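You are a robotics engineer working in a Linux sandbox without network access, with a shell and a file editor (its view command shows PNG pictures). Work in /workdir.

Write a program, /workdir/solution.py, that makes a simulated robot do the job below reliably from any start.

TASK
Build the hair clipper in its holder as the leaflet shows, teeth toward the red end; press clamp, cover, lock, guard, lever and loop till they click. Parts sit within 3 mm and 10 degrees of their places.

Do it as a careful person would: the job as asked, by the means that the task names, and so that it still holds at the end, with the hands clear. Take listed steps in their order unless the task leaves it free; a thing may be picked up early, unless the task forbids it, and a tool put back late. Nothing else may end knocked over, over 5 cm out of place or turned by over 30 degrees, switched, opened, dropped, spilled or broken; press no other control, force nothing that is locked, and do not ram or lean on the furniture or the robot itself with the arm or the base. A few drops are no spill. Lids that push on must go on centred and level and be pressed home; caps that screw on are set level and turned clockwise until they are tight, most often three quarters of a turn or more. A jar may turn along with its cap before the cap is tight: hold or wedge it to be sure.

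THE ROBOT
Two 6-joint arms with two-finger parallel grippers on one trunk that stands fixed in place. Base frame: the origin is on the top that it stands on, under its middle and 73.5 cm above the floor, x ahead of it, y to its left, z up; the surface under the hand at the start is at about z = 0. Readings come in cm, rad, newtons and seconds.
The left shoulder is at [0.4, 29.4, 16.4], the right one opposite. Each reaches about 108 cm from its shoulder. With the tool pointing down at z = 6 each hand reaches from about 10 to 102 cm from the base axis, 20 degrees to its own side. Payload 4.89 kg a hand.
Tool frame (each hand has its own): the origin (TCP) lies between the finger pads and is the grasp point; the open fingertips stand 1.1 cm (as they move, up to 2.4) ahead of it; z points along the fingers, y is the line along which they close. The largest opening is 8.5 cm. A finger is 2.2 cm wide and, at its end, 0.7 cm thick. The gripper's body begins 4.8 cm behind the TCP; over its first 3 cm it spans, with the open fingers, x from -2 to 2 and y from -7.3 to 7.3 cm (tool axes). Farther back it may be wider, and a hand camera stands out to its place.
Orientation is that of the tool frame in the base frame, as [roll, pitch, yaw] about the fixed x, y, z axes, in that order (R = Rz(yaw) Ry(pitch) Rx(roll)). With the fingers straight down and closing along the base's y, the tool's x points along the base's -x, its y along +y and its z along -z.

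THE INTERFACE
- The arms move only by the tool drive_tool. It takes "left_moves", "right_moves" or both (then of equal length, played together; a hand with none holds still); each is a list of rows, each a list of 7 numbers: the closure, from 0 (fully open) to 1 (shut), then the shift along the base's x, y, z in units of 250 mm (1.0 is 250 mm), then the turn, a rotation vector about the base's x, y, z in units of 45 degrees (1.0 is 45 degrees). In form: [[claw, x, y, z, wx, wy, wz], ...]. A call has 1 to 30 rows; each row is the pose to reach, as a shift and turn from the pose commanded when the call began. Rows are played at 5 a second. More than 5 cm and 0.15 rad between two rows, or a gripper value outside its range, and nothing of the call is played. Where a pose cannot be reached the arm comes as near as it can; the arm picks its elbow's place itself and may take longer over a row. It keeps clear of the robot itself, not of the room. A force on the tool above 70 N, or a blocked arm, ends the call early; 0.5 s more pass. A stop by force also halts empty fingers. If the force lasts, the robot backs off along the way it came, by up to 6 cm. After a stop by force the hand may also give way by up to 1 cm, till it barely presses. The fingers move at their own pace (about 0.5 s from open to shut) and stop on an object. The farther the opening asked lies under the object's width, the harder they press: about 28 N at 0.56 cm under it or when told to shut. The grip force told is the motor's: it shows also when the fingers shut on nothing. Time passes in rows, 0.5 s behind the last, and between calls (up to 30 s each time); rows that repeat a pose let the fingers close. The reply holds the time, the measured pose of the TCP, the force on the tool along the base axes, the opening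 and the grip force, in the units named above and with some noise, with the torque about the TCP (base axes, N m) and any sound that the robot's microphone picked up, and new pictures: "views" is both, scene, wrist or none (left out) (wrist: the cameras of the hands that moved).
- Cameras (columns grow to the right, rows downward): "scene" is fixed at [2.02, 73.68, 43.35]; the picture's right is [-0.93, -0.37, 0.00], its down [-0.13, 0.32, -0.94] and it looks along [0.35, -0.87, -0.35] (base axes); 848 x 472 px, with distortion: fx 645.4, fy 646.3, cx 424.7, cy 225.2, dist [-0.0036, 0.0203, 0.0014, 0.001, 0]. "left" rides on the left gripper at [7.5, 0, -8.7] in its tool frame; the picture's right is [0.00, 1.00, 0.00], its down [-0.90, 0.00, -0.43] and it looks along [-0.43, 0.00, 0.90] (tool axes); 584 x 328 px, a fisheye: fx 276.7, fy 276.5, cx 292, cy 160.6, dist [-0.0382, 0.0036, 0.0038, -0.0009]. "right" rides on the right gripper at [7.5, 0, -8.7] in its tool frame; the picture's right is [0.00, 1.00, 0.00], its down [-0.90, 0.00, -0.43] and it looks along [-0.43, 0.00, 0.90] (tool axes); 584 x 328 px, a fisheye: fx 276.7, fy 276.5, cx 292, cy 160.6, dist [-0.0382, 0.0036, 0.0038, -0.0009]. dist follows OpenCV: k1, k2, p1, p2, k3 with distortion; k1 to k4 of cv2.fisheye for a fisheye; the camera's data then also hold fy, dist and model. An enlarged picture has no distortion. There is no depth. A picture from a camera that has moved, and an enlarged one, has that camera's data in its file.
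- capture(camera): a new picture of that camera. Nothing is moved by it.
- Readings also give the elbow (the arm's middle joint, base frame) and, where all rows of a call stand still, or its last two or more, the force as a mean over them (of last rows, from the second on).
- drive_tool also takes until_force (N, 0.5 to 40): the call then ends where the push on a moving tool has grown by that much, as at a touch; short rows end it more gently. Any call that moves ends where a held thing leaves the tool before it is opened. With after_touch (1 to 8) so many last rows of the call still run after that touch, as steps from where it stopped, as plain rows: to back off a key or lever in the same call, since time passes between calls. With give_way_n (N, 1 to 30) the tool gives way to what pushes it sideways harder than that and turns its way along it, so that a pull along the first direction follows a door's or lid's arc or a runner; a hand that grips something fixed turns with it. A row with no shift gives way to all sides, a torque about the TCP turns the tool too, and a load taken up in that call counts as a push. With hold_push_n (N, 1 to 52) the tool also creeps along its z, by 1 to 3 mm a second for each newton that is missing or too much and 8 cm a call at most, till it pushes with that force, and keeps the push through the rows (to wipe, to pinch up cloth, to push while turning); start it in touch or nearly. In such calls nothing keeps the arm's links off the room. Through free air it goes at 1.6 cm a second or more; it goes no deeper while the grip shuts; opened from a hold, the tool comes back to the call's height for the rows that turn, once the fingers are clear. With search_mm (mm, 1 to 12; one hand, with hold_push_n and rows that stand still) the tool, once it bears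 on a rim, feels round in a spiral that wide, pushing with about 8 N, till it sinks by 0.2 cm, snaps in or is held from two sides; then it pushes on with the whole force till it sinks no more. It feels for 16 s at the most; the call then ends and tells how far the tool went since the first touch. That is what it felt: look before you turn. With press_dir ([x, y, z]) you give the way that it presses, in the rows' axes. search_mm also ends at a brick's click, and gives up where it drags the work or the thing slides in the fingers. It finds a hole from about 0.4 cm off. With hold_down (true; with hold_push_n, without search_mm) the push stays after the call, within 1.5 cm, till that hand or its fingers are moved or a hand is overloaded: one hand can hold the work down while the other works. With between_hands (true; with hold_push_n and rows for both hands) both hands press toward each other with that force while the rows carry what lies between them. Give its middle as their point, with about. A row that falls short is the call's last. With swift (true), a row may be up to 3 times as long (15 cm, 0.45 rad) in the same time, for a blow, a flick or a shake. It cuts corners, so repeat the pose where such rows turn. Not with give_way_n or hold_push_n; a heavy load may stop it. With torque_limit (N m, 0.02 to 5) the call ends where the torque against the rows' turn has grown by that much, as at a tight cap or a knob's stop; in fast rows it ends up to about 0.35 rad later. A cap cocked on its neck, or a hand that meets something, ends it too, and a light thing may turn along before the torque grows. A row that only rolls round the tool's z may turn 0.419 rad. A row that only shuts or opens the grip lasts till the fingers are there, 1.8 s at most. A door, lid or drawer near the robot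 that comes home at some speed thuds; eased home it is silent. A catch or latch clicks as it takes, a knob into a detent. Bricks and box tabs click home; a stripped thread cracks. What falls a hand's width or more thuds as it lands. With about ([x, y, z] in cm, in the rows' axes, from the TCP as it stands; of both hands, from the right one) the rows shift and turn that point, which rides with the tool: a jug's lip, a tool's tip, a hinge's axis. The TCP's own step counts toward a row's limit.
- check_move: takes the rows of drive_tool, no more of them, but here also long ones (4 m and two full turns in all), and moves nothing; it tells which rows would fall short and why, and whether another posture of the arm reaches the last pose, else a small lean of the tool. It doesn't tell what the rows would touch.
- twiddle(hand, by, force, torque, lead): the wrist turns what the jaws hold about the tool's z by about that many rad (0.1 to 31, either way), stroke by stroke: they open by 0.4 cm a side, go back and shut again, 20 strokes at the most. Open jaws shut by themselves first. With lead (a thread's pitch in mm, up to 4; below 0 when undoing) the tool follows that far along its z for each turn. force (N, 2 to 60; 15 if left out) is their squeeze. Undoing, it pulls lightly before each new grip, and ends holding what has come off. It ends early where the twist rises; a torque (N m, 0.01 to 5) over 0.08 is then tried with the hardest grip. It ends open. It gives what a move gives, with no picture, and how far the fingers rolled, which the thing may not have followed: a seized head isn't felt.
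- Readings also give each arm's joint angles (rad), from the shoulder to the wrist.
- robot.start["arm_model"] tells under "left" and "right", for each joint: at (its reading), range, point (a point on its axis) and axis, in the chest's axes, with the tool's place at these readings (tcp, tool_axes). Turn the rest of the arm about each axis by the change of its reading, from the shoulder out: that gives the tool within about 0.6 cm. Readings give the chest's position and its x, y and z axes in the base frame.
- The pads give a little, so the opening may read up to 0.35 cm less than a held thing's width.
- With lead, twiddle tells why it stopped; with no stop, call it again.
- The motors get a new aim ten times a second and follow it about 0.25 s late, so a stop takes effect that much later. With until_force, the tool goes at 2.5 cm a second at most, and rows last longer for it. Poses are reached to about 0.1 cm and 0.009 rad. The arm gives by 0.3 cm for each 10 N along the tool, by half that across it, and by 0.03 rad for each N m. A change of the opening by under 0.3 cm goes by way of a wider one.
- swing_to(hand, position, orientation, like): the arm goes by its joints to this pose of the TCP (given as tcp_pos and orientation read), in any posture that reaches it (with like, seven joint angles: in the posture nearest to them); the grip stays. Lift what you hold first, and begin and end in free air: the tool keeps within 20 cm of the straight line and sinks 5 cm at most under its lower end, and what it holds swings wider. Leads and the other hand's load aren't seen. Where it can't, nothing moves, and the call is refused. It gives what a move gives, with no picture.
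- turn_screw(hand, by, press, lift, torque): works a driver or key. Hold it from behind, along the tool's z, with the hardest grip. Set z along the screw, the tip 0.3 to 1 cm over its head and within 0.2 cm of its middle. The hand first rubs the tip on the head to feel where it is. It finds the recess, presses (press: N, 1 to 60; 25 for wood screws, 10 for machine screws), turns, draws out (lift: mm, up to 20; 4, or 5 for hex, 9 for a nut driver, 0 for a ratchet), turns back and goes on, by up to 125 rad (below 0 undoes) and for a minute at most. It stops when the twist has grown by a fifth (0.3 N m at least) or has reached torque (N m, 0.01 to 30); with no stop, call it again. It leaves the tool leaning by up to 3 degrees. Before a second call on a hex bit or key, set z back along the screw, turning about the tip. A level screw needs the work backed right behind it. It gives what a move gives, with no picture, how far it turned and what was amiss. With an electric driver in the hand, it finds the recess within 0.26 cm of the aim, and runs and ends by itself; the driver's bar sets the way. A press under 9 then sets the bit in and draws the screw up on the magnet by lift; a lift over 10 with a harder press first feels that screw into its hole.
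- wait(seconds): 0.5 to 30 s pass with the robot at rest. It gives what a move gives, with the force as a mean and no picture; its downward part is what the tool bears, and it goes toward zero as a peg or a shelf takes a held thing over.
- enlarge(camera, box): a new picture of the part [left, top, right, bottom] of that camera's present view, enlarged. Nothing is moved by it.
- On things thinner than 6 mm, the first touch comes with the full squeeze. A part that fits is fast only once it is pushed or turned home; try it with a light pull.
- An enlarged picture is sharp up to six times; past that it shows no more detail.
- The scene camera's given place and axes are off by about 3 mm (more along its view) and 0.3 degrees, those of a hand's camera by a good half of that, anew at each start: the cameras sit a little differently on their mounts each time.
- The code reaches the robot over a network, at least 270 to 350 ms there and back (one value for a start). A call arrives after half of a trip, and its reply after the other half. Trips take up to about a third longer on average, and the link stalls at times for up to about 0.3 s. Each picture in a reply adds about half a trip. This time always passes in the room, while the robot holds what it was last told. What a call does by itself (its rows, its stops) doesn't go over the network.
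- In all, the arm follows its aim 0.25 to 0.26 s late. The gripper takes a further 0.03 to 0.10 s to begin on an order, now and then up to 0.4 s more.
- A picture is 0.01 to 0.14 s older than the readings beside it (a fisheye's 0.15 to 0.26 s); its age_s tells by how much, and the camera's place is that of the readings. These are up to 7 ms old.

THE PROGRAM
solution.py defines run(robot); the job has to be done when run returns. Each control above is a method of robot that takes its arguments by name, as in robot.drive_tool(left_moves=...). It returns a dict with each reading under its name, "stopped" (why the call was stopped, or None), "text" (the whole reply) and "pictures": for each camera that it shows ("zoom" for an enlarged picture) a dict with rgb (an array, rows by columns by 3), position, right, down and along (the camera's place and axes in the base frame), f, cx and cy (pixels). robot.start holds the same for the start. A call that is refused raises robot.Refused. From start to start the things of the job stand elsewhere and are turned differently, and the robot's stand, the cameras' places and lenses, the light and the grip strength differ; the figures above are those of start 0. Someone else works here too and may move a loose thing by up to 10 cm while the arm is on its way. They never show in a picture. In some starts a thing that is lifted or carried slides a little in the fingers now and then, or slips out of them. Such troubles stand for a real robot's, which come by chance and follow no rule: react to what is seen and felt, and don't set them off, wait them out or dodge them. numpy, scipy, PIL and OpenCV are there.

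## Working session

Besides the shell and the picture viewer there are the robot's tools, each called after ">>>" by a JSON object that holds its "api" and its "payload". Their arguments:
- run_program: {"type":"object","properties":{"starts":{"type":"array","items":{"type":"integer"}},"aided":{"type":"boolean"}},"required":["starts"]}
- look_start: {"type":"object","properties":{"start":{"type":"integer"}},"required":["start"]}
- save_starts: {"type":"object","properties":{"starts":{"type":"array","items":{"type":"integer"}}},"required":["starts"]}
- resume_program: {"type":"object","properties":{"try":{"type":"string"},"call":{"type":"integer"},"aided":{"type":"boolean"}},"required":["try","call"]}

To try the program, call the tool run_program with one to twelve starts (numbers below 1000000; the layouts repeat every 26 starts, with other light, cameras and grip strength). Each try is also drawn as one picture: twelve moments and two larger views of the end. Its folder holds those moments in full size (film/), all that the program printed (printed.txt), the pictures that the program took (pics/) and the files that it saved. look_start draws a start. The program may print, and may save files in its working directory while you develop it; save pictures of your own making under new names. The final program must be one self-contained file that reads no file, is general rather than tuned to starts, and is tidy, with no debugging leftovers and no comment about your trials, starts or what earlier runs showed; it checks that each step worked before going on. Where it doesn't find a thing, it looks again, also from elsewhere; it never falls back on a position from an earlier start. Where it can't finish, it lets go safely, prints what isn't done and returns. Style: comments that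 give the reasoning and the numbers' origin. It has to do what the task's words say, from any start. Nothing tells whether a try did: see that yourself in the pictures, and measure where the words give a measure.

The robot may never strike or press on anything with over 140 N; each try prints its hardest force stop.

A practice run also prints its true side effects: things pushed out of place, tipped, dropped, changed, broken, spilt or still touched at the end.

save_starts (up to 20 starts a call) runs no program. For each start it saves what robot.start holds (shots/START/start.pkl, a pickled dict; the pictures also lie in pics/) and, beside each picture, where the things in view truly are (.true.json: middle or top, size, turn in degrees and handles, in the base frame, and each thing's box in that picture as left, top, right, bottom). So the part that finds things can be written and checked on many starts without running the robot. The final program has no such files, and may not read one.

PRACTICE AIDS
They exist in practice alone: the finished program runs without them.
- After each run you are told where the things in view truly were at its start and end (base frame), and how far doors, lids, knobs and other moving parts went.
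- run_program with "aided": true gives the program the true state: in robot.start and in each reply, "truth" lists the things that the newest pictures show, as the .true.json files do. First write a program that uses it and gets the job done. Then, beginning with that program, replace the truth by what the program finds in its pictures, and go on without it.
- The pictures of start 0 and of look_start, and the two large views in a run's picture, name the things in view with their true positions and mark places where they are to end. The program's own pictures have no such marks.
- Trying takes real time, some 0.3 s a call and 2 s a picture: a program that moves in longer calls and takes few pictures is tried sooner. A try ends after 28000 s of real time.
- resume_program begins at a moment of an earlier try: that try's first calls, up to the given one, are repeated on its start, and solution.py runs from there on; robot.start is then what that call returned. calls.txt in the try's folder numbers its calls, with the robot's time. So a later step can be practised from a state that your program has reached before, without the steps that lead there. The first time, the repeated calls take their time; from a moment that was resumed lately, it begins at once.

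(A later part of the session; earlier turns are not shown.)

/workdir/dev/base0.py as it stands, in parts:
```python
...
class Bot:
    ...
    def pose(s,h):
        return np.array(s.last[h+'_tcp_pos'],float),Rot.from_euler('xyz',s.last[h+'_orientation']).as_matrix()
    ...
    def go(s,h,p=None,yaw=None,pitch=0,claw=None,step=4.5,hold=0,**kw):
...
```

View /workdir/v/a.png

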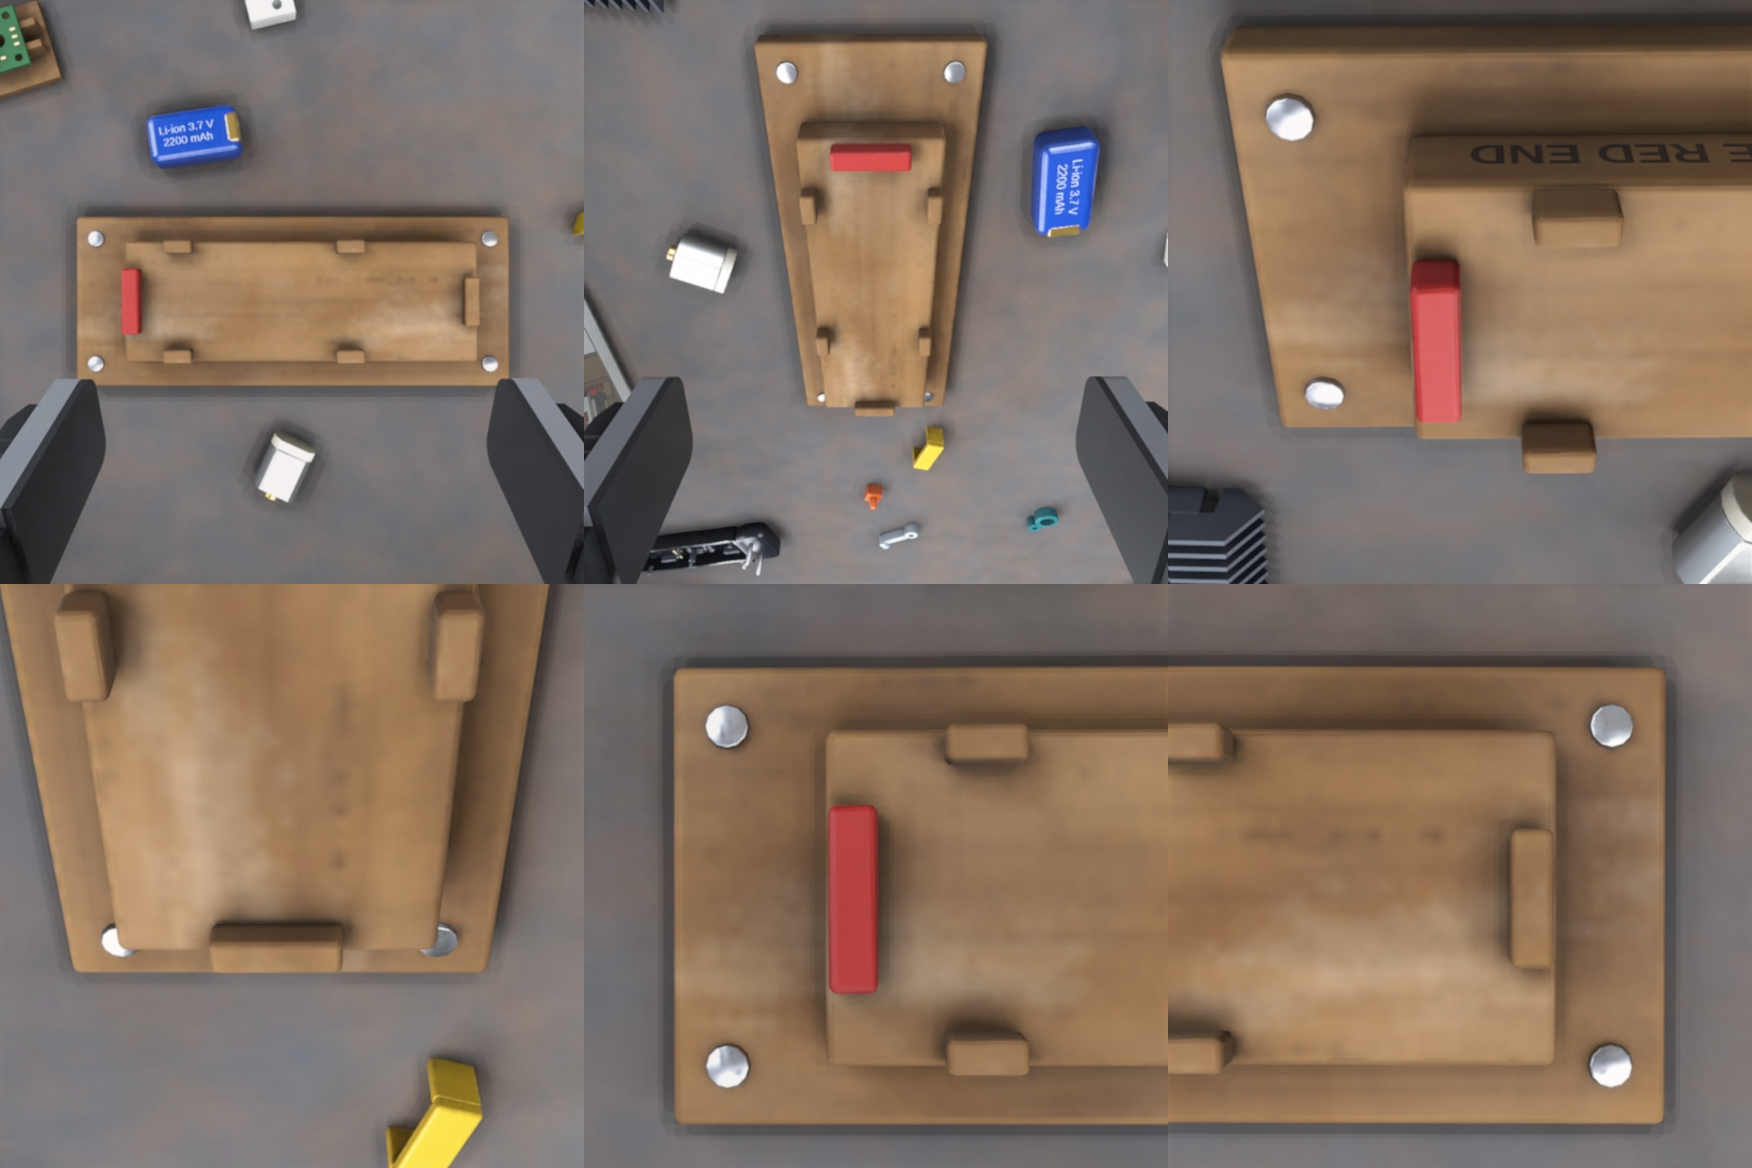

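View /workdir/v/b.png

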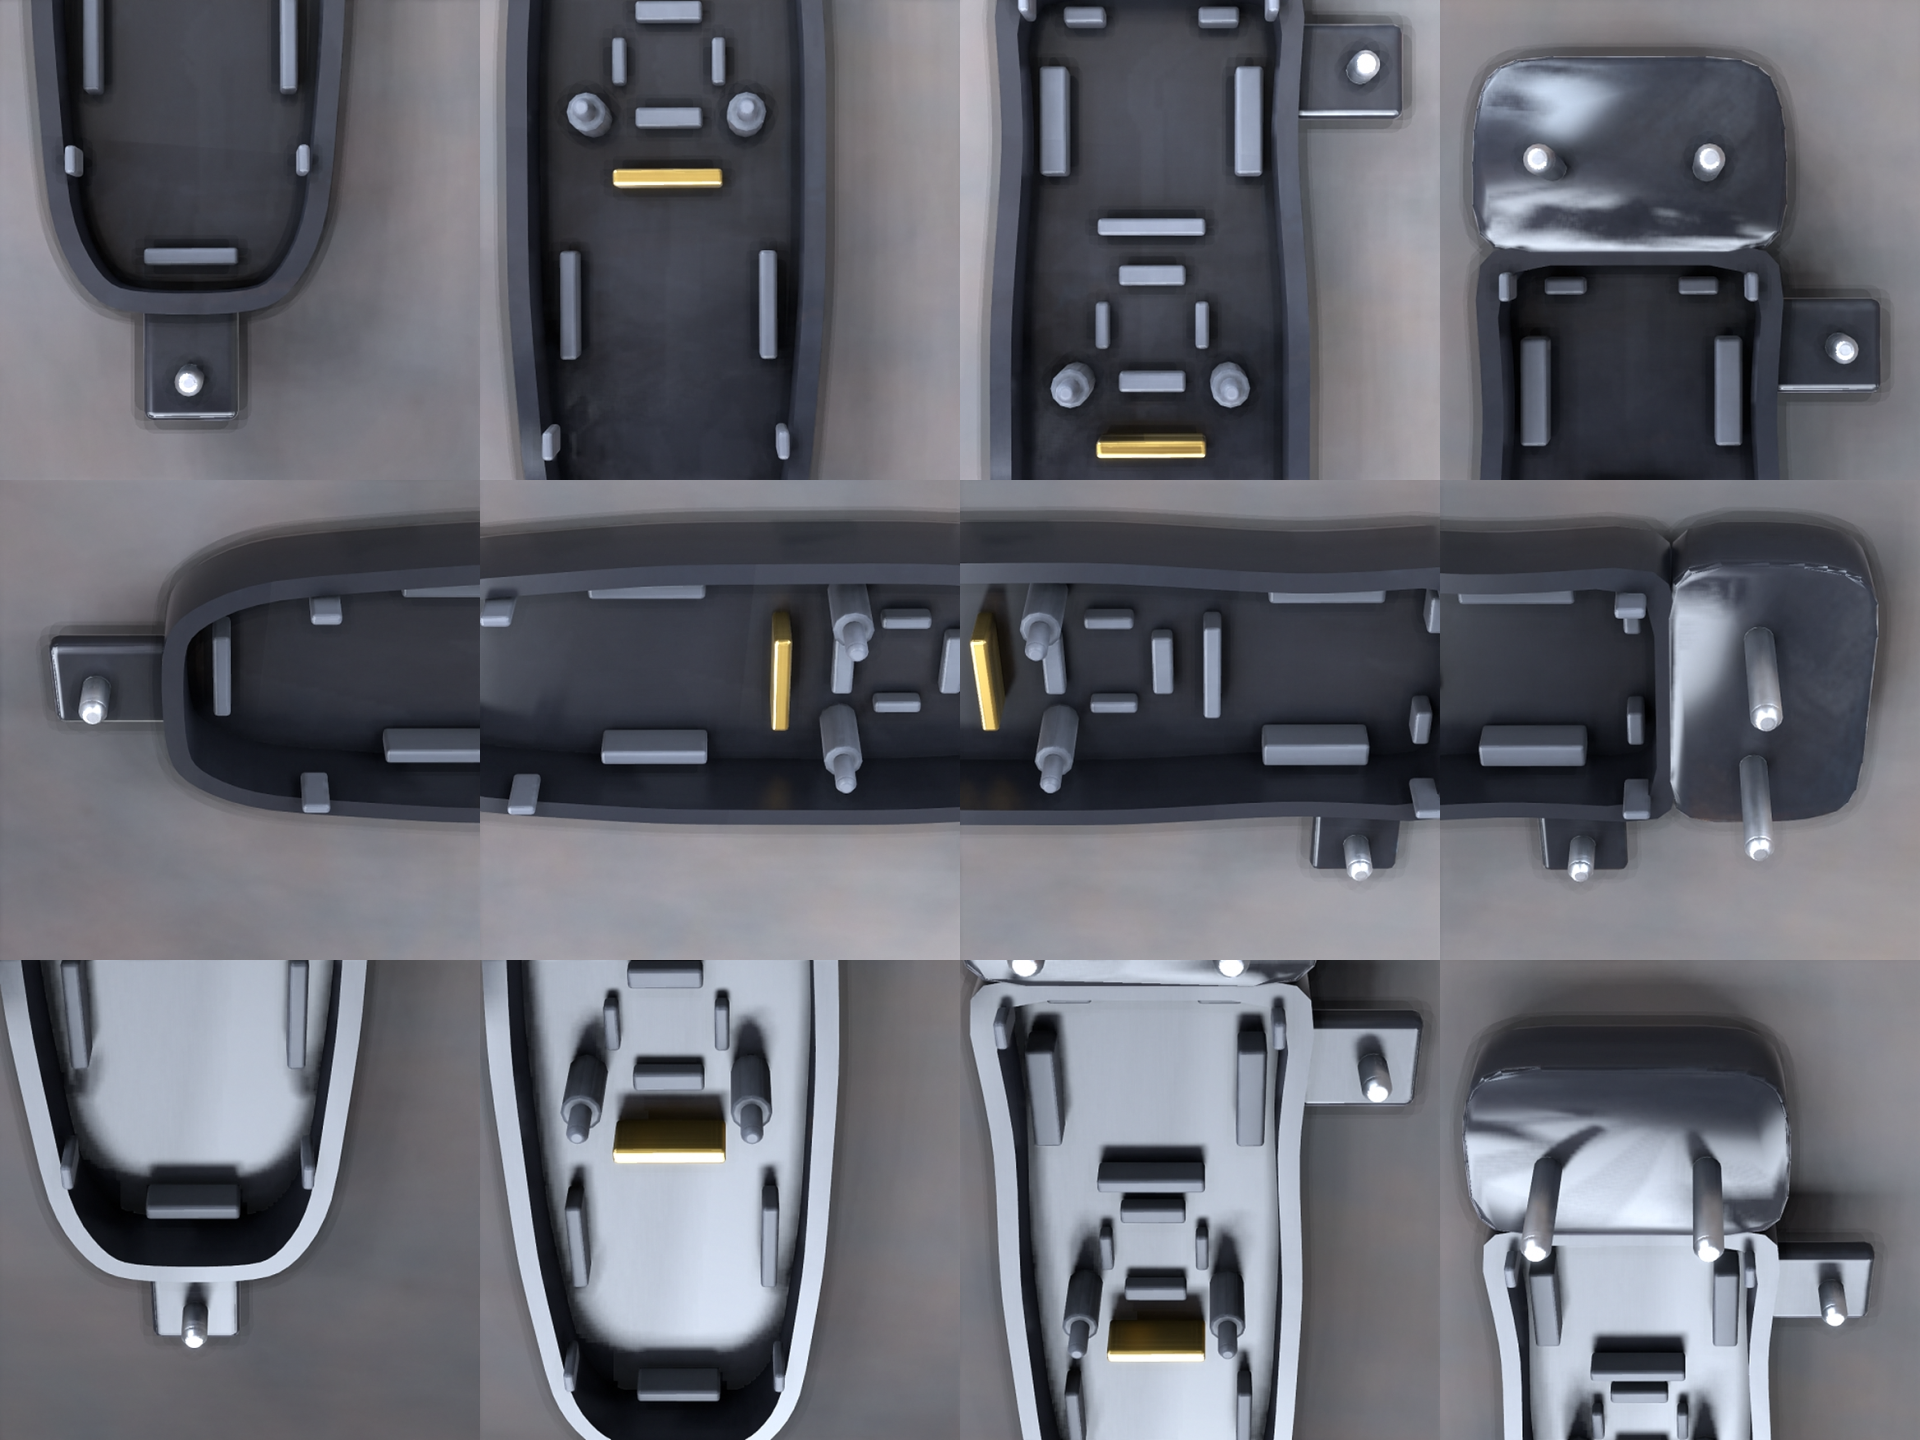

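```bash
cd /workdir; cat dev/base0.py > solution.py; cat >> solution.py <<'E'
def run(robot):
    b=Bot(robot); h='left'
    b.go('right',[35,-35,35])
    b.go('left',[35,5,35]); b.go(h,[35,5,8],0)
    p0,R0=b.pose(h); c=np.zeros(6); L=[]
    def mv(d,n=1,**kw):
        nonlocal c
        d=np.array(d,float); c=c+d
        b.last=robot.drive_tool(left_moves=[[0.]+list(d[:3]*k/n/25)+list(d[3:]*k/n/45) for k in range(1,n+1)],**kw)
        p,R=b.pose(h); e=np.r_[p-p0,np.degrees(Rot.from_matrix(R@R0.T).as_rotvec())]
        print(c,'| err',np.round(e-c,2),b.last['left_joint angles'],b.last['time']); L.append((c,e))
    for ax,st,n in((1,0.03,10),(0,0.03,10),(2,0.03,10),(5,0.1,10)):
        print('axis',ax)
        for s in(1,-1):
            for i in range(n):
                d=np.zeros(6); d[ax]=s*st; mv(d)
    print('big')
    for i in range(2):
        mv([0,0,3,0,0,0],2); mv([0,0,-1,0,0,0]); mv([0,0,-1,0,0,0]);mv([0,0,-.5,0,0,0]); mv([0,0,-.5,0,0,0],until_force=5); mv([0,0,-1,0,0,0],5,until_force=5); mv([0,0,1,0,0,0],5)
    for i in range(3): mv([0,0,0,0,0,0])
E
```

```text
(no output)
```

>>> {"api": "run_program", "payload": {"starts": [0]}}

```text
start 0: the program ran to its end; ended at 113 s after 100 calls; force stops 0; side effects: none; picture: runs/008_start0/film.png
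truly, at the start (base frame, cm): open clipper shell middle [52.5, 25.4, 1.7], turned -164.0 degrees; switch slider middle [35.3, 14.6, 0.9], turned -106.0 degrees; circuit board middle [21.4, -25.0, 2.0], turned -73.0 degrees; battery pack middle [26.3, -14.7, 1.0], turned 99.0 degrees; clipper motor middle [44.0, -10.0, 0.9], turned -25.0 degrees; drive block middle [18.1, -10.9, 0.5], turned -77.0 degrees; gold comb plate middle [23.1, -30.4, 1.5], turned -73.0 degrees; steel comb plate middle [25.1, -36.9, 1.6], turned -73.0 degrees; motor clamp middle [31.2, 7.5, 0.8], turned -18.0 degrees; clipper cover middle [41.1, -36.8, 1.0], turned -123.0 degrees; plate lock middle [29.5, -47.7, 0.5], turned -117.0 degrees; grey guard comb middle [45.3, -23.8, 0.9], turned 85.0 degrees; taper lever middle [33.1, 22.4, 0.6], turned -147.0 degrees; hanging loop middle [20.6, 19.3, 0.5], turned 55.0 degrees; clipper leaflet middle [60.9, -9.5, 13.3], turned -90.0 degrees; ribbed rest middle [23.4, -31.3, 0.7], turned -73.0 degrees
truly, at the end (base frame, cm): open clipper shell middle [52.5, 25.4, 1.7], turned -164.0 degrees; switch slider middle [35.3, 14.6, 0.9], turned -106.0 degrees; circuit board middle [21.4, -25.0, 2.0], turned -73.0 degrees; battery pack middle [26.3, -14.7, 1.0], turned 99.0 degrees; clipper motor middle [44.0, -10.0, 0.9], turned -25.0 degrees; drive block middle [18.1, -10.9, 0.5], turned -77.0 degrees; gold comb plate middle [23.1, -30.4, 1.5], turned -73.0 degrees; steel comb plate middle [25.1, -36.9, 1.6], turned -73.0 degrees; motor clamp middle [31.2, 7.5, 0.8], turned -18.0 degrees; clipper cover middle [41.1, -36.8, 1.0], turned -123.0 degrees; plate lock middle [29.5, -47.7, 0.5], turned -117.0 degrees; grey guard comb middle [45.3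, -23.8, 0.9], turned 85.0 degrees; taper lever middle [33.1, 22.4, 0.6], turned -147.0 degrees; hanging loop middle [20.6, 19.3, 0.5], turned 55.0 degrees; clipper leaflet middle [60.9, -9.5, 13.3], turned -90.0 degrees; ribbed rest middle [23.4, -31.3, 0.7], turned -73.0 degrees
 0.  0.  0.  0.3] | err [-0.12  0.08 -0.08 -0.18  0.17  0.04] [0.616, 0.143, 0.0, 2.162, 2.304, 1.566, 0.623] 87.6
[0.  0.  0.  0.  0.  0.2] | err [-0.12  0.08 -0.08 -0.18  0.17  0.14] [0.616, 0.143, 0.0, 2.162, 2.304, 1.566, 0.623] 88.7
[0.  0.  0.  0.  0.  0.1] | err [-0.12  0.08 -0.09 -0.18  0.17 -0.22] [0.616, 0.143, 0.0, 2.162, 2.304, 1.566, 0.614] 89.7
[0. 0. 0. 0. 0. 0.] | err [-0.12  0.08 -0.09 -0.18  0.17 -0.12] [0.616, 0.143, 0.0, 2.162, 2.304, 1.566, 0.614] 90.8
big
[0. 0. 3. 0. 0. 0.] | err [-0.17  0.22  0.01 -0.3   0.17 -0.12] [0.614, 0.086, 0.0, 2.129, 2.211, 1.566, 0.613] 92.1
[0. 0. 2. 0. 0. 0.] | err [-0.18  0.18  0.   -0.18  0.17 -0.12] [0.614, 0.103, 0.0, 2.14, 2.239, 1.566, 0.613] 93.2
[0. 0. 1. 0. 0. 0.] | err [-0.17  0.19  0.03 -0.18  0.17 -0.12] [0.614, 0.12, 0.0, 2.152, 2.269, 1.566, 0.613] 94.2
[0.  0.  0.5 0.  0.  0. ] | err [-0.1   0.06 -0.04 -0.18  0.17 -0.12] [0.616, 0.134, 0.0, 2.155, 2.286, 1.566, 0.614] 95.4
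[0. 0. 0. 0. 0. 0.] | err [-0.09  0.08 -0.04 -0.18  0.17 -0.12] [0.616, 0.143, 0.0, 2.162, 2.302, 1.566, 0.614] 96.4
[ 0.  0. -1.  0.  0.  0.] | err [-0.11  0.07 -0.01 -0.18  0.17 -0.12] [0.616, 0.162, 0.0, 2.173, 2.332, 1.566, 0.614] 98.3
[0. 0. 0. 0. 0. 0.] | err [-0.12  0.1  -0.04 -0.18  0.17 -0.12] [0.616, 0.143, 0.0, 2.162, 2.302, 1.566, 0.614] 100.1
[0. 0. 3. 0. 0. 0.] | err [-0.07  0.19  0.04 -0.3   0.17 -0.12] [0.614, 0.087, 0.0, 2.126, 2.21, 1.566, 0.611] 101.4
[0. 0. 2. 0. 0. 0.] | err [-0.1   0.23 -0.01 -0.18  0.17 -0.12] [0.613, 0.103, 0.0, 2.14, 2.241, 1.566, 0.611] 102.5
[0. 0. 1. 0. 0. 0.] | err [-0.17  0.22 -0.08 -0.18  0.17 -0.12] [0.614, 0.122, 0.0, 2.154, 2.272, 1.566, 0.613] 103.5
[0.  0.  0.5 0.  0.  0. ] | err [-0.17  0.22 -0.04 -0.18  0.17 -0.12] [0.614, 0.131, 0.0, 2.159, 2.286, 1.566, 0.613] 104.6
[0. 0. 0. 0. 0. 0.] | err [-0.16  0.22 -0.03 -0.18  0.17 -0.12] [0.614, 0.14, 0.0, 2.166, 2.302, 1.566, 0.613] 105.6
[ 0.  0. -1.  0.  0.  0.] | err [-0.14  0.13  0.06 -0.18  0.17 -0.12] [0.616, 0.161, 0.0, 2.173, 2.33, 1.566, 0.613] 107.6
[0. 0. 0. 0. 0. 0.] | err [-0.15  0.1  -0.04 -0.18  0.17 -0.12] [0.616, 0.141, 0.0, 2.164, 2.302, 1.566, 0.614] 109.5
[0. 0. 0. 0. 0. 0.] | err [-0.15  0.09 -0.05 -0.18  0.17 -0.12] [0.616, 0.143, 0.0, 2.164, 2.302, 1.566, 0.614] 110.5
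[0. 0. 0. 0. 0. 0.] | err [-0.15  0.09 -0.05 -0.18  0.17 -0.12] [0.616, 0.143, 0.0, 2.164, 2.302, 1.566, 0.614] 111.6
[0. 0. 0. 0. 0. 0.] | err [-0.15  0.09 -0.05 -0.18  0.17 -0.12] [0.616, 0.143, 0.0, 2.164, 2.302, 1.566, 0.614] 112.6
```

```bash
cd /workdir; cat runs/008_start0/printed.txt | sed 's/  */ /g'
```

```text
axis 1
[0. 0.03 0. 0. 0. 0. ] | err [ 0.01 -0.04 0.05 -0.13 -0.11 0. ] [0.62, 0.145, 0.0, 2.159, 2.302, 1.571, 0.62] 6.9
[0. 0.06 0. 0. 0. 0. ] | err [-0.11 -0.03 0.05 -0.13 -0.11 0. ] [0.62, 0.141, 0.0, 2.161, 2.304, 1.571, 0.62] 7.9
[0. 0.09 0. 0. 0. 0. ] | err [-0.05 0.08 -0.04 -0.13 -0.11 0. ] [0.616, 0.143, 0.0, 2.164, 2.307, 1.571, 0.618] 8.9
[0. 0.12 0. 0. 0. 0. ] | err [-0.1 0.13 -0.06 -0.13 -0.11 0. ] [0.614, 0.14, 0.0, 2.168, 2.307, 1.571, 0.616] 10.0
[0. 0.15 0. 0. 0. 0. ] | err [-0.1 0.1 -0.06 -0.13 -0.11 0. ] [0.614, 0.14, 0.0, 2.168, 2.307, 1.571, 0.616] 11.1
[0. 0.18 0. 0. 0. 0. ] | err [-0.1 0.07 -0.06 -0.13 -0.11 0. ] [0.614, 0.14, 0.0, 2.168, 2.307, 1.571, 0.616] 12.2
[0. 0.21 0. 0. 0. 0. ] | err [-0.1 0.04 -0.06 -0.13 -0.11 0. ] [0.614, 0.14, 0.0, 2.168, 2.307, 1.571, 0.616] 13.2
[0. 0.24 0. 0. 0. 0. ] | err [-0.1 0.1 -0.04 -0.13 -0.11 0. ] [0.614, 0.138, 0.0, 2.169, 2.307, 1.571, 0.614] 14.3
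[0. 0.27 0. 0. 0. 0. ] | err [-0.1 0.08 -0.05 -0.13 -0.11 0. ] [0.614, 0.138, 0.0, 2.169, 2.307, 1.571, 0.614] 15.3
[0. 0.3 0. 0. 0. 0. ] | err [-0.1 0.04 -0.05 -0.13 -0.11 0. ] [0.614, 0.138, 0.0, 2.169, 2.307, 1.571, 0.614] 16.4
[0. 0.27 0. 0. 0. 0. ] | err [-0.1 0.07 -0.04 -0.13 -0.11 0. ] [0.614, 0.138, 0.0, 2.169, 2.307, 1.571, 0.614] 17.4
[0. 0.24 0. 0. 0. 0. ] | err [-0.1 0.1 -0.05 -0.13 -0.11 0. ] [0.614, 0.138, 0.0, 2.169, 2.307, 1.571, 0.614] 18.5
[0. 0.21 0. 0. 0. 0. ] | err [-0.1 0.13 -0.04 -0.13 -0.11 0. ] [0.614, 0.138, 0.0, 2.169, 2.307, 1.571, 0.614] 19.6
[0. 0.18 0. 0. 0. 0. ] | err [-0.1 0.09 -0.07 -0.13 -0.11 0. ] [0.616, 0.141, 0.0, 2.168, 2.307, 1.571, 0.616] 20.6
[0. 0.15 0. 0. 0. 0. ] | err [-0.21 0.08 -0.05 -0.13 -0.11 0. ] [0.618, 0.14, 0.0, 2.168, 2.307, 1.571, 0.618] 21.7
[0. 0.12 0. 0. 0. 0. ] | err [-0.21 0.11 -0.05 -0.13 -0.11 0. ] [0.618, 0.14, 0.0, 2.168, 2.307, 1.571, 0.618] 22.7
[0. 0.09 0. 0. 0. 0. ] | err [-0.21 0.14 -0.05 -0.13 -0.11 0. ] [0.618, 0.14, 0.0, 2.168, 2.307, 1.571, 0.618] 23.8
[0. 0.06 0. 0. 0. 0. ] | err [-0.14 0.08 -0.07 -0.13 -0.11 0. ] [0.618, 0.141, 0.0, 2.166, 2.307, 1.571, 0.62] 24.8
[0. 0.03 0. 0. 0. 0. ] | err [-0.13 0.11 -0.06 -0.13 -0.11 0. ] [0.618, 0.141, 0.0, 2.166, 2.307, 1.571, 0.62] 25.8
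[0. 0. 0. 0. 0. 0.] | err [-0.13 0.14 -0.06 -0.13 -0.11 0. ] [0.618, 0.141, 0.0, 2.166, 2.307, 1.571, 0.62] 26.9
axis 0
[0.03 0. 0. 0. 0. 0. ] | err [-0.16 0.14 -0.06 -0.13 -0.11 0. ] [0.618, 0.141, 0.0, 2.166, 2.307, 1.571, 0.62] 27.9
[0.06 0. 0. 0. 0. 0. ] | err [-0.14 0.09 -0.05 -0.13 -0.11 0. ] [0.618, 0.143, 0.0, 2.162, 2.307, 1.571, 0.62] 29.0
[0.09 0. 0. 0. 0. 0. ] | err [-0.17 0.09 -0.05 -0.13 -0.11 0. ] [0.618, 0.143, 0.0, 2.162, 2.307, 1.571, 0.62] 30.1
[0.12 0. 0. 0. 0. 0. ] | err [-0.2 0.09 -0.05 -0.13 -0.11 0. ] [0.618, 0.143, 0.0, 2.162, 2.307, 1.571, 0.62] 31.1
[0.15 0. 0. 0. 0. 0. ] | err [-0.12 0.13 -0.07 -0.13 -0.11 0. ] [0.616, 0.145, 0.0, 2.162, 2.307, 1.571, 0.616] 32.1
[0.18 0. 0. 0. 0. 0. ] | err [-0.16 0.13 -0.07 -0.13 -0.11 0. ] [0.616, 0.145, 0.0, 2.162, 2.307, 1.571, 0.616] 33.2
[0.21 0. 0. 0. 0. 0. ] | err [-0.16 0.08 -0.02 -0.13 -0.11 0. ] [0.616, 0.145, 0.0, 2.161, 2.304, 1.571, 0.618] 34.3
[0.24 0. 0. 0. 0. 0. ] | err [-0.19 0.08 -0.01 -0.13 -0.11 0. ] [0.616, 0.145, 0.0, 2.161, 2.306, 1.571, 0.618] 35.3
[0.27 0. 0. 0. 0. 0. ] | err [-0.22 0.08 -0.01 -0.13 -0.11 0. ] [0.616, 0.145, 0.0, 2.161, 2.306, 1.571, 0.618] 36.4
[0.3 0. 0. 0. 0. 0. ] | err [-0.13 0.11 -0.02 -0.13 -0.11 0. ] [0.614, 0.145, 0.0, 2.159, 2.304, 1.571, 0.616] 37.5
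[0.27 0. 0. 0. 0. 0. ] | err [-0.11 0.11 -0.02 -0.13 -0.11 0. ] [0.614, 0.145, 0.0, 2.159, 2.306, 1.571, 0.616] 38.5
[0.24 0. 0. 0. 0. 0. ] | err [-0.08 0.11 -0.02 -0.13 -0.11 0. ] [0.614, 0.145, 0.0, 2.159, 2.306, 1.571, 0.616] 39.6
[0.21 0. 0. 0. 0. 0. ] | err [-0.15 0.14 -0.01 -0.13 -0.11 0. ] [0.616, 0.143, 0.0, 2.162, 2.306, 1.571, 0.616] 40.7
[0.18 0. 0. 0. 0. 0. ] | err [-0.12 0.14 -0.01 -0.13 -0.11 0. ] [0.614, 0.143, 0.0, 2.162, 2.306, 1.571, 0.616] 41.7
[0.15 0. 0. 0. 0. 0. ] | err [-0.09 0.14 -0.01 -0.13 -0.11 0. ] [0.616, 0.143, 0.0, 2.162, 2.306, 1.571, 0.616] 42.8
[0.12 0. 0. 0. 0. 0. ] | err [-0.06 0.14 -0.01 -0.13 -0.11 0. ] [0.614, 0.143, 0.0, 2.162, 2.306, 1.571, 0.616] 43.8
[0.09 0. 0. 0. 0. 0. ] | err [-0.12 0.11 0. -0.13 -0.11 0. ] [0.618, 0.143, 0.0, 2.162, 2.306, 1.571, 0.618] 44.9
[0.06 0. 0. 0. 0. 0. ] | err [-0.09 0.11 0. -0.13 -0.11 0. ] [0.618, 0.143, 0.0, 2.162, 2.306, 1.571, 0.618] 46.0
[0.03 0. 0. 0. 0. 0. ] | err [-0.18 0.17 -0.03 -0.13 -0.11 0. ] [0.618, 0.14, 0.0, 2.166, 2.307, 1.571, 0.618] 47.1
[0. 0. 0. 0. 0. 0.] | err [-0.14 0.1 -0.02 -0.13 -0.11 0. ] [0.62, 0.143, 0.0, 2.162, 2.306, 1.571, 0.62] 48.1
axis 2
[0. 0. 0.03 0. 0. 0. ] | err [-0.13 0.1 -0.05 -0.13 -0.11 0. ] [0.62, 0.143, 0.0, 2.164, 2.306, 1.571, 0.62] 49.2
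[0. 0. 0.06 0. 0. 0. ] | err [-0.12 0.1 0.01 -0.13 -0.11 0. ] [0.62, 0.141, 0.0, 2.162, 2.304, 1.571, 0.62] 50.2
[0. 0. 0.09 0. 0. 0. ] | err [-0.11 0.1 -0.02 -0.13 -0.11 0. ] [0.62, 0.141, 0.0, 2.162, 2.304, 1.571, 0.62] 51.3
[0. 0. 0.12 0. 0. 0. ] | err [-0.13 0.09 0.07 -0.13 -0.11 0. ] [0.62, 0.138, 0.0, 2.161, 2.3, 1.571, 0.62] 52.3
[0. 0. 0.15 0. 0. 0. ] | err [-0.12 0.09 0.03 -0.13 -0.11 0. ] [0.62, 0.14, 0.0, 2.161, 2.3, 1.571, 0.62] 53.4
[0. 0. 0.18 0. 0. 0. ] | err [-0.13 0.09 -0. -0.13 -0.11 0. ] [0.62, 0.14, 0.0, 2.161, 2.3, 1.571, 0.62] 54.5
[0. 0. 0.21 0. 0. 0. ] | err [-0.13 0.09 -0.03 -0.13 -0.11 0. ] [0.62, 0.14, 0.0, 2.161, 2.3, 1.571, 0.62] 55.5
[0. 0. 0.24 0. 0. 0. ] | err [-0.12 0.09 -0.06 -0.13 -0.11 0. ] [0.62, 0.14, 0.0, 2.161, 2.3, 1.571, 0.62] 56.6
[0. 0. 0.27 0. 0. 0. ] | err [-0.12 0.09 -0.01 -0.13 -0.11 0. ] [0.62, 0.136, 0.0, 2.161, 2.297, 1.571, 0.62] 57.6
[0. 0. 0.3 0. 0. 0. ] | err [-0.12 0.09 -0.04 -0.13 -0.11 0. ] [0.62, 0.138, 0.0, 2.161, 2.297, 1.571, 0.62] 58.7
[0. 0. 0.27 0. 0. 0. ] | err [-0.12 0.09 -0.01 -0.13 -0.11 0. ] [0.62, 0.138, 0.0, 2.161, 2.297, 1.571, 0.62] 59.7
[0. 0. 0.24 0. 0. 0. ] | err [-0.12 0.08 -0.09 -0.13 -0.11 0. ] [0.62, 0.14, 0.0, 2.161, 2.3, 1.571, 0.62] 60.8
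[0. 0. 0.21 0. 0. 0. ] | err [-0.12 0.08 -0.05 -0.13 -0.11 0. ] [0.62, 0.14, 0.0, 2.161, 2.3, 1.571, 0.62] 61.9
[0. 0. 0.18 0. 0. 0. ] | err [-0.12 0.08 -0.02 -0.13 -0.11 0. ] [0.62, 0.14, 0.0, 2.161, 2.3, 1.571, 0.62] 62.9
[0. 0. 0.15 0. 0. 0. ] | err [-0.12 0.08 0.01 -0.13 -0.11 0. ] [0.62, 0.14, 0.0, 2.161, 2.3, 1.571, 0.62] 63.9
[0. 0. 0.12 0. 0. 0. ] | err [-0.12 0.09 -0.06 -0.13 -0.11 0. ] [0.62, 0.141, 0.0, 2.162, 2.304, 1.571, 0.62] 65.0
[0. 0. 0.09 0. 0. 0. ] | err [-0.12 0.09 -0.03 -0.13 -0.11 0. ] [0.62, 0.141, 0.0, 2.162, 2.304, 1.571, 0.62] 66.0
[0. 0. 0.06 0. 0. 0. ] | err [-0.12 0.09 0. -0.13 -0.11 0. ] [0.62, 0.141, 0.0, 2.162, 2.304, 1.571, 0.62] 67.2
[0. 0. 0.03 0. 0. 0. ] | err [-0.22 0.03 -0.08 -0.13 -0.11 0. ] [0.621, 0.143, 0.0, 2.164, 2.307, 1.571, 0.621] 68.3
[0. 0. 0. 0. 0. 0.] | err [-0.13 0.08 -0.05 -0.13 -0.11 0. ] [0.62, 0.143, 0.0, 2.164, 2.307, 1.571, 0.62] 69.4
axis 5
[0. 0. 0. 0. 0. 0.1] | err [-0.13 0.07 -0.05 -0.13 -0.11 -0.1 ] [0.62, 0.143, 0.0, 2.164, 2.307, 1.571, 0.62] 70.4
[0. 0. 0. 0. 0. 0.2] | err [-0.13 0.07 -0.05 -0.13 -0.11 -0.2 ] [0.62, 0.143, 0.0, 2.164, 2.307, 1.571, 0.62] 71.5
[0. 0. 0. 0. 0. 0.3] | err [-0.13 0.08 -0.05 -0.13 -0.11 -0.3 ] [0.62, 0.143, 0.0, 2.164, 2.307, 1.571, 0.62] 72.6
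[0. 0. 0. 0. 0. 0.4] | err [-0.15 0.13 -0.06 -0.13 -0.11 -0.4 ] [0.618, 0.141, 0.0, 2.166, 2.307, 1.571, 0.62] 73.7
[0. 0. 0. 0. 0. 0.5] | err [-0.17 0.13 -0.07 -0.18 0.17 -0.1 ] [0.616, 0.141, 0.0, 2.164, 2.304, 1.566, 0.623] 74.7
[0. 0. 0. 0. 0. 0.6] | err [-0.17 0.13 -0.07 -0.18 0.17 -0.2 ] [0.616, 0.141, 0.0, 2.164, 2.304, 1.566, 0.623] 75.8
[0. 0. 0. 0. 0. 0.7] | err [-0.17 0.13 -0.07 -0.18 0.17 -0.3 ] [0.616, 0.141, 0.0, 2.164, 2.304, 1.566, 0.623] 76.9
[0. 0. 0. 0. 0. 0.8] | err [-0.15 0.08 -0.07 -0.18 0.17 0.06] [0.616, 0.143, 0.0, 2.162, 2.302, 1.566, 0.632] 78.0
[0. 0. 0. 0. 0. 0.9] | err [-0.06 0.12 -0.06 -0.18 0.17 -0.04] [0.614, 0.143, 0.0, 2.162, 2.302, 1.566, 0.63] 79.0
[0. 0. 0. 0. 0. 1.] | err [-0.06 0.12 -0.06 -0.18 0.17 -0.14] [0.614, 0.143, 0.0, 2.162, 2.302, 1.566, 0.63] 80.1
[0. 0. 0. 0. 0. 0.9] | err [-0.06 0.12 -0.06 -0.18 0.17 -0.04] [0.614, 0.143, 0.0, 2.162, 2.302, 1.566, 0.63] 81.1
[0. 0. 0. 0. 0. 0.8] | err [-0.06 0.12 -0.06 -0.18 0.17 0.06] [0.614, 0.143, 0.0, 2.162, 2.302, 1.566, 0.63] 82.2
[0. 0. 0. 0. 0. 0.7] | err [-0.12 0.08 -0.08 -0.18 0.17 0.16] [0.616, 0.143, 0.0, 2.162, 2.304, 1.566, 0.632] 83.2
[0. 0. 0. 0. 0. 0.6] | err [-0.12 0.08 -0.08 -0.18 0.17 -0.37] [0.616, 0.143, 0.0, 2.162, 2.304, 1.566, 0.623] 84.3
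[0. 0. 0. 0. 0. 0.5] | err [-0.12 0.08 -0.08 -0.18 0.17 -0.16] [0.616, 0.143, 0.0, 2.162, 2.304, 1.566, 0.623] 85.4
[0. 0. 0. 0. 0. 0.4] | err [-0.12 0.08 -0.08 -0.18 0.17 -0.06] [0.616, 0.143, 0.0, 2.162, 2.304, 1.566, 0.623] 86.5
[0. 0. 0. 0. 0. 0.3] | err [-0.12 0.08 -0.08 -0.18 0.17 0.04] [0.616, 0.143, 0.0, 2.162, 2.304, 1.566, 0.623] 87.6
[0. 0. 0. 0. 0. 0.2] | err [-0.12 0.08 -0.08 -0.18 0.17 0.14] [0.616, 0.143, 0.0, 2.162, 2.304, 1.566, 0.623] 88.7
[0. 0. 0. 0. 0. 0.1] | err [-0.12 0.08 -0.09 -0.18 0.17 -0.22] [0.616, 0.143, 0.0, 2.162, 2.304, 1.566, 0.614] 89.7
[0. 0. 0. 0. 0. 0.] | err [-0.12 0.08 -0.09 -0.18 0.17 -0.12] [0.616, 0.143, 0.0, 2.162, 2.304, 1.566, 0.614] 90.8
big
[0. 0. 3. 0. 0. 0.] | err [-0.17 0.22 0.01 -0.3 0.17 -0.12] [0.614, 0.086, 0.0, 2.129, 2.211, 1.566, 0.613] 92.1
[0. 0. 2. 0. 0. 0.] | err [-0.18 0.18 0. -0.18 0.17 -0.12] [0.614, 0.103, 0.0, 2.14, 2.239, 1.566, 0.613] 93.2
[0. 0. 1. 0. 0. 0.] | err [-0.17 0.19 0.03 -0.18 0.17 -0.12] [0.614, 0.12, 0.0, 2.152, 2.269, 1.566, 0.613] 94.2
[0. 0. 0.5 0. 0. 0. ] | err [-0.1 0.06 -0.04 -0.18 0.17 -0.12] [0.616, 0.134, 0.0, 2.155, 2.286, 1.566, 0.614] 95.4
[0. 0. 0. 0. 0. 0.] | err [-0.09 0.08 -0.04 -0.18 0.17 -0.12] [0.616, 0.143, 0.0, 2.162, 2.302, 1.566, 0.614] 96.4
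[ 0. 0. -1. 0. 0. 0.] | err [-0.11 0.07 -0.01 -0.18 0.17 -0.12] [0.616, 0.162, 0.0, 2.173, 2.332, 1.566, 0.614] 98.3
[0. 0. 0. 0. 0. 0.] | err [-0.12 0.1 -0.04 -0.18 0.17 -0.12] [0.616, 0.143, 0.0, 2.162, 2.302, 1.566, 0.614] 100.1
[0. 0. 3. 0. 0. 0.] | err [-0.07 0.19 0.04 -0.3 0.17 -0.12] [0.614, 0.087, 0.0, 2.126, 2.21, 1.566, 0.611] 101.4
[0. 0. 2. 0. 0. 0.] | err [-0.1 0.23 -0.01 -0.18 0.17 -0.12] [0.613, 0.103, 0.0, 2.14, 2.241, 1.566, 0.611] 102.5
[0. 0. 1. 0. 0. 0.] | err [-0.17 0.22 -0.08 -0.18 0.17 -0.12] [0.614, 0.122, 0.0, 2.154, 2.272, 1.566, 0.613] 103.5
[0. 0. 0.5 0. 0. 0. ] | err [-0.17 0.22 -0.04 -0.18 0.17 -0.12] [0.614, 0.131, 0.0, 2.159, 2.286, 1.566, 0.613] 104.6
[0. 0. 0. 0. 0. 0.] | err [-0.16 0.22 -0.03 -0.18 0.17 -0.12] [0.614, 0.14, 0.0, 2.166, 2.302, 1.566, 0.613] 105.6
[ 0. 0. -1. 0. 0. 0.] | err [-0.14 0.13 0.06 -0.18 0.17 -0.12] [0.616, 0.161, 0.0, 2.173, 2.33, 1.566, 0.613] 107.6
[0. 0. 0. 0. 0. 0.] | err [-0.15 0.1 -0.04 -0.18 0.17 -0.12] [0.616, 0.141, 0.0, 2.164, 2.302, 1.566, 0.614] 109.5
[0. 0. 0. 0. 0. 0.] | err [-0.15 0.09 -0.05 -0.18 0.17 -0.12] [0.616, 0.143, 0.0, 2.164, 2.302, 1.566, 0.614] 110.5
[0. 0. 0. 0. 0. 0.] | err [-0.15 0.09 -0.05 -0.18 0.17 -0.12] [0.616, 0.143, 0.0, 2.164, 2.302, 1.566, 0.614] 111.6
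[0. 0. 0. 0. 0. 0.] | err [-0.15 0.09 -0.05 -0.18 0.17 -0.12] [0.616, 0.143, 0.0, 2.164, 2.302, 1.566, 0.614] 112.6
```

```bash
cd /workdir; cat dev/base0.py > solution.py; cat >> solution.py <<'E'
def run(robot):
    b=Bot(robot); h='left'
    b.go('right',[35,-35,35])
    b.go('left',[35,5,35]); b.go(h,[35,5,8],0)
    p0,R0=b.pose(h); c=np.zeros(6); L=[]
    def mv(tag,d,n=1,**kw):
        nonlocal c
        d=np.array(d,float); c=c+d
        b.last=robot.drive_tool(left_moves=[[0.]+list(d[:3]*k/n/25)+list(d[3:]*k/n/45) for k in range(1,n+1)],**kw)
        p,R=b.pose(h); e=np.r_[p-p0,np.degrees(Rot.from_matrix(R@R0.T).as_rotvec())]
        L.append((tag,c,e,b.last['left_joint angles'],b.last['left_elbow'],p))
    for i in range(15):
        mv('updown',[0,0,1,0,0,0]); mv('updown',[0,0,-1,0,0,0])
    for s in (1,-1):
        for i in range(40): mv('x',[0.015*s,0,0,0,0,0])
    for s in (1,-1):
        for i in range(40): mv('z',[0,0,-0.07*s,0,0,0])
    for s in (1,-1):
        for i in range(15): mv('roll',[0,0,0,0.08*s,0,0])
    for i in range(15):
        mv('slow',[0,0,1,0,0,0],5); mv('slow',[0,0,-1,0,0,0],5,until_force=5)
    pickle.dump(L,open('L.pkl','wb'))
E
```

```text
(no output)
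```

>>> {"api": "run_program", "payload": {"starts": [0]}}

```text
start 0: the program ran to its end; ended at 295 s after 253 calls; force stops 0; side effects: none; picture: runs/009_start0/film.png
truly, at the start (base frame, cm): open clipper shell middle [52.5, 25.4, 1.7], turned -164.0 degrees; switch slider middle [35.3, 14.6, 0.9], turned -106.0 degrees; circuit board middle [21.4, -25.0, 2.0], turned -73.0 degrees; battery pack middle [26.3, -14.7, 1.0], turned 99.0 degrees; clipper motor middle [44.0, -10.0, 0.9], turned -25.0 degrees; drive block middle [18.1, -10.9, 0.5], turned -77.0 degrees; gold comb plate middle [23.1, -30.4, 1.5], turned -73.0 degrees; steel comb plate middle [25.1, -36.9, 1.6], turned -73.0 degrees; motor clamp middle [31.2, 7.5, 0.8], turned -18.0 degrees; clipper cover middle [41.1, -36.8, 1.0], turned -123.0 degrees; plate lock middle [29.5, -47.7, 0.5], turned -117.0 degrees; grey guard comb middle [45.3, -23.8, 0.9], turned 85.0 degrees; taper lever middle [33.1, 22.4, 0.6], turned -147.0 degrees; hanging loop middle [20.6, 19.3, 0.5], turned 55.0 degrees; clipper leaflet middle [60.9, -9.5, 13.3], turned -90.0 degrees; ribbed rest middle [23.4, -31.3, 0.7], turned -73.0 degrees
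truly, at the end (base frame, cm): open clipper shell middle [52.5, 25.4, 1.7], turned -164.0 degrees; switch slider middle [35.3, 14.6, 0.9], turned -106.0 degrees; circuit board middle [21.4, -25.0, 2.0], turned -73.0 degrees; battery pack middle [26.3, -14.7, 1.0], turned 99.0 degrees; clipper motor middle [44.0, -10.0, 0.9], turned -25.0 degrees; drive block middle [18.1, -10.9, 0.5], turned -77.0 degrees; gold comb plate middle [23.1, -30.4, 1.5], turned -73.0 degrees; steel comb plate middle [25.1, -36.9, 1.6], turned -73.0 degrees; motor clamp middle [31.2, 7.5, 0.8], turned -18.0 degrees; clipper cover middle [41.1, -36.8, 1.0], turned -123.0 degrees; plate lock middle [29.5, -47.7, 0.5], turned -117.0 degrees; grey guard comb middle [45.3, -23.8, 0.9], turned 85.0 degrees; taper lever middle [33.1, 22.4, 0.6], turned -147.0 degrees; hanging loop middle [20.6, 19.3, 0.5], turned 55.0 degrees; clipper leaflet middle [60.9, -9.5, 13.3], turned -90.0 degrees; ribbed rest middle [23.4, -31.3, 0.7], turned -73.0 degrees
```

```bash
cd /workdir; python3 -c "import matplotlib" ; cat > dev/plot.py <<'E'
import cv2,numpy as np
def plot(series,w=1500,h=200,title=''):
    im=np.full((h,w,3),255,np.uint8); cols=[(0,0,220),(0,150,0),(220,0,0),(0,0,0),(200,0,200),(0,150,200)]
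    lo=min(np.min(s) for s in series); hi=max(np.max(s) for s in series)+1e-9
    for s,c in zip(series,cols):
        P=np.c_[np.linspace(60,w-5,len(s)),h-10-(np.array(s)-lo)/(hi-lo)*(h-20)].astype(np.int32)
        cv2.polylines(im,[P],False,c,1)
        for p in P: cv2.circle(im,tuple(map(int,p)),2,c,-1)
    cv2.putText(im,'%.3f'%hi,(0,14),0,.45,(0,0,0));cv2.putText(im,'%.3f'%lo,(0,h-4),0,.45,(0,0,0));cv2.putText(im,title,(0,h//2),0,.5,(0,0,0))
    return im
E
python3 - <<'E'
import sys;sys.path.insert(0,'dev')
from plot import *
import pickle
L=pickle.load(open('runs/009_start0/L.pkl','rb'))
c=np.array([l[1] for l in L]);e=np.array([l[2] for l in L]);q=np.array([l[3] for l in L])
d=e-c
u=np.array([np.cos(-.616),np.sin(-.616)]);t=np.array([-u[1],u[0]])
ims=[plot([d[:,0]],title='x',h=140),plot([d[:,1]],title='y',h=140),plot([d[:,2]],title='z',h=140),plot([d[:,:2]@u],title='rad',h=140),plot([d[:,:2]@t],title='tan',h=140),plot([d[:,3],d[:,4],d[:,5]],title='rot',h=140),plot([q[:,0],q[:,6]],title='q1',h=140)]
cv2.imwrite('v/a.png',np.vstack(ims))
E
```

```text
Traceback (most recent call last):
  File "<string>", line 1, in <module>
    import matplotlib
ModuleNotFoundError: No module named 'matplotlib'
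```

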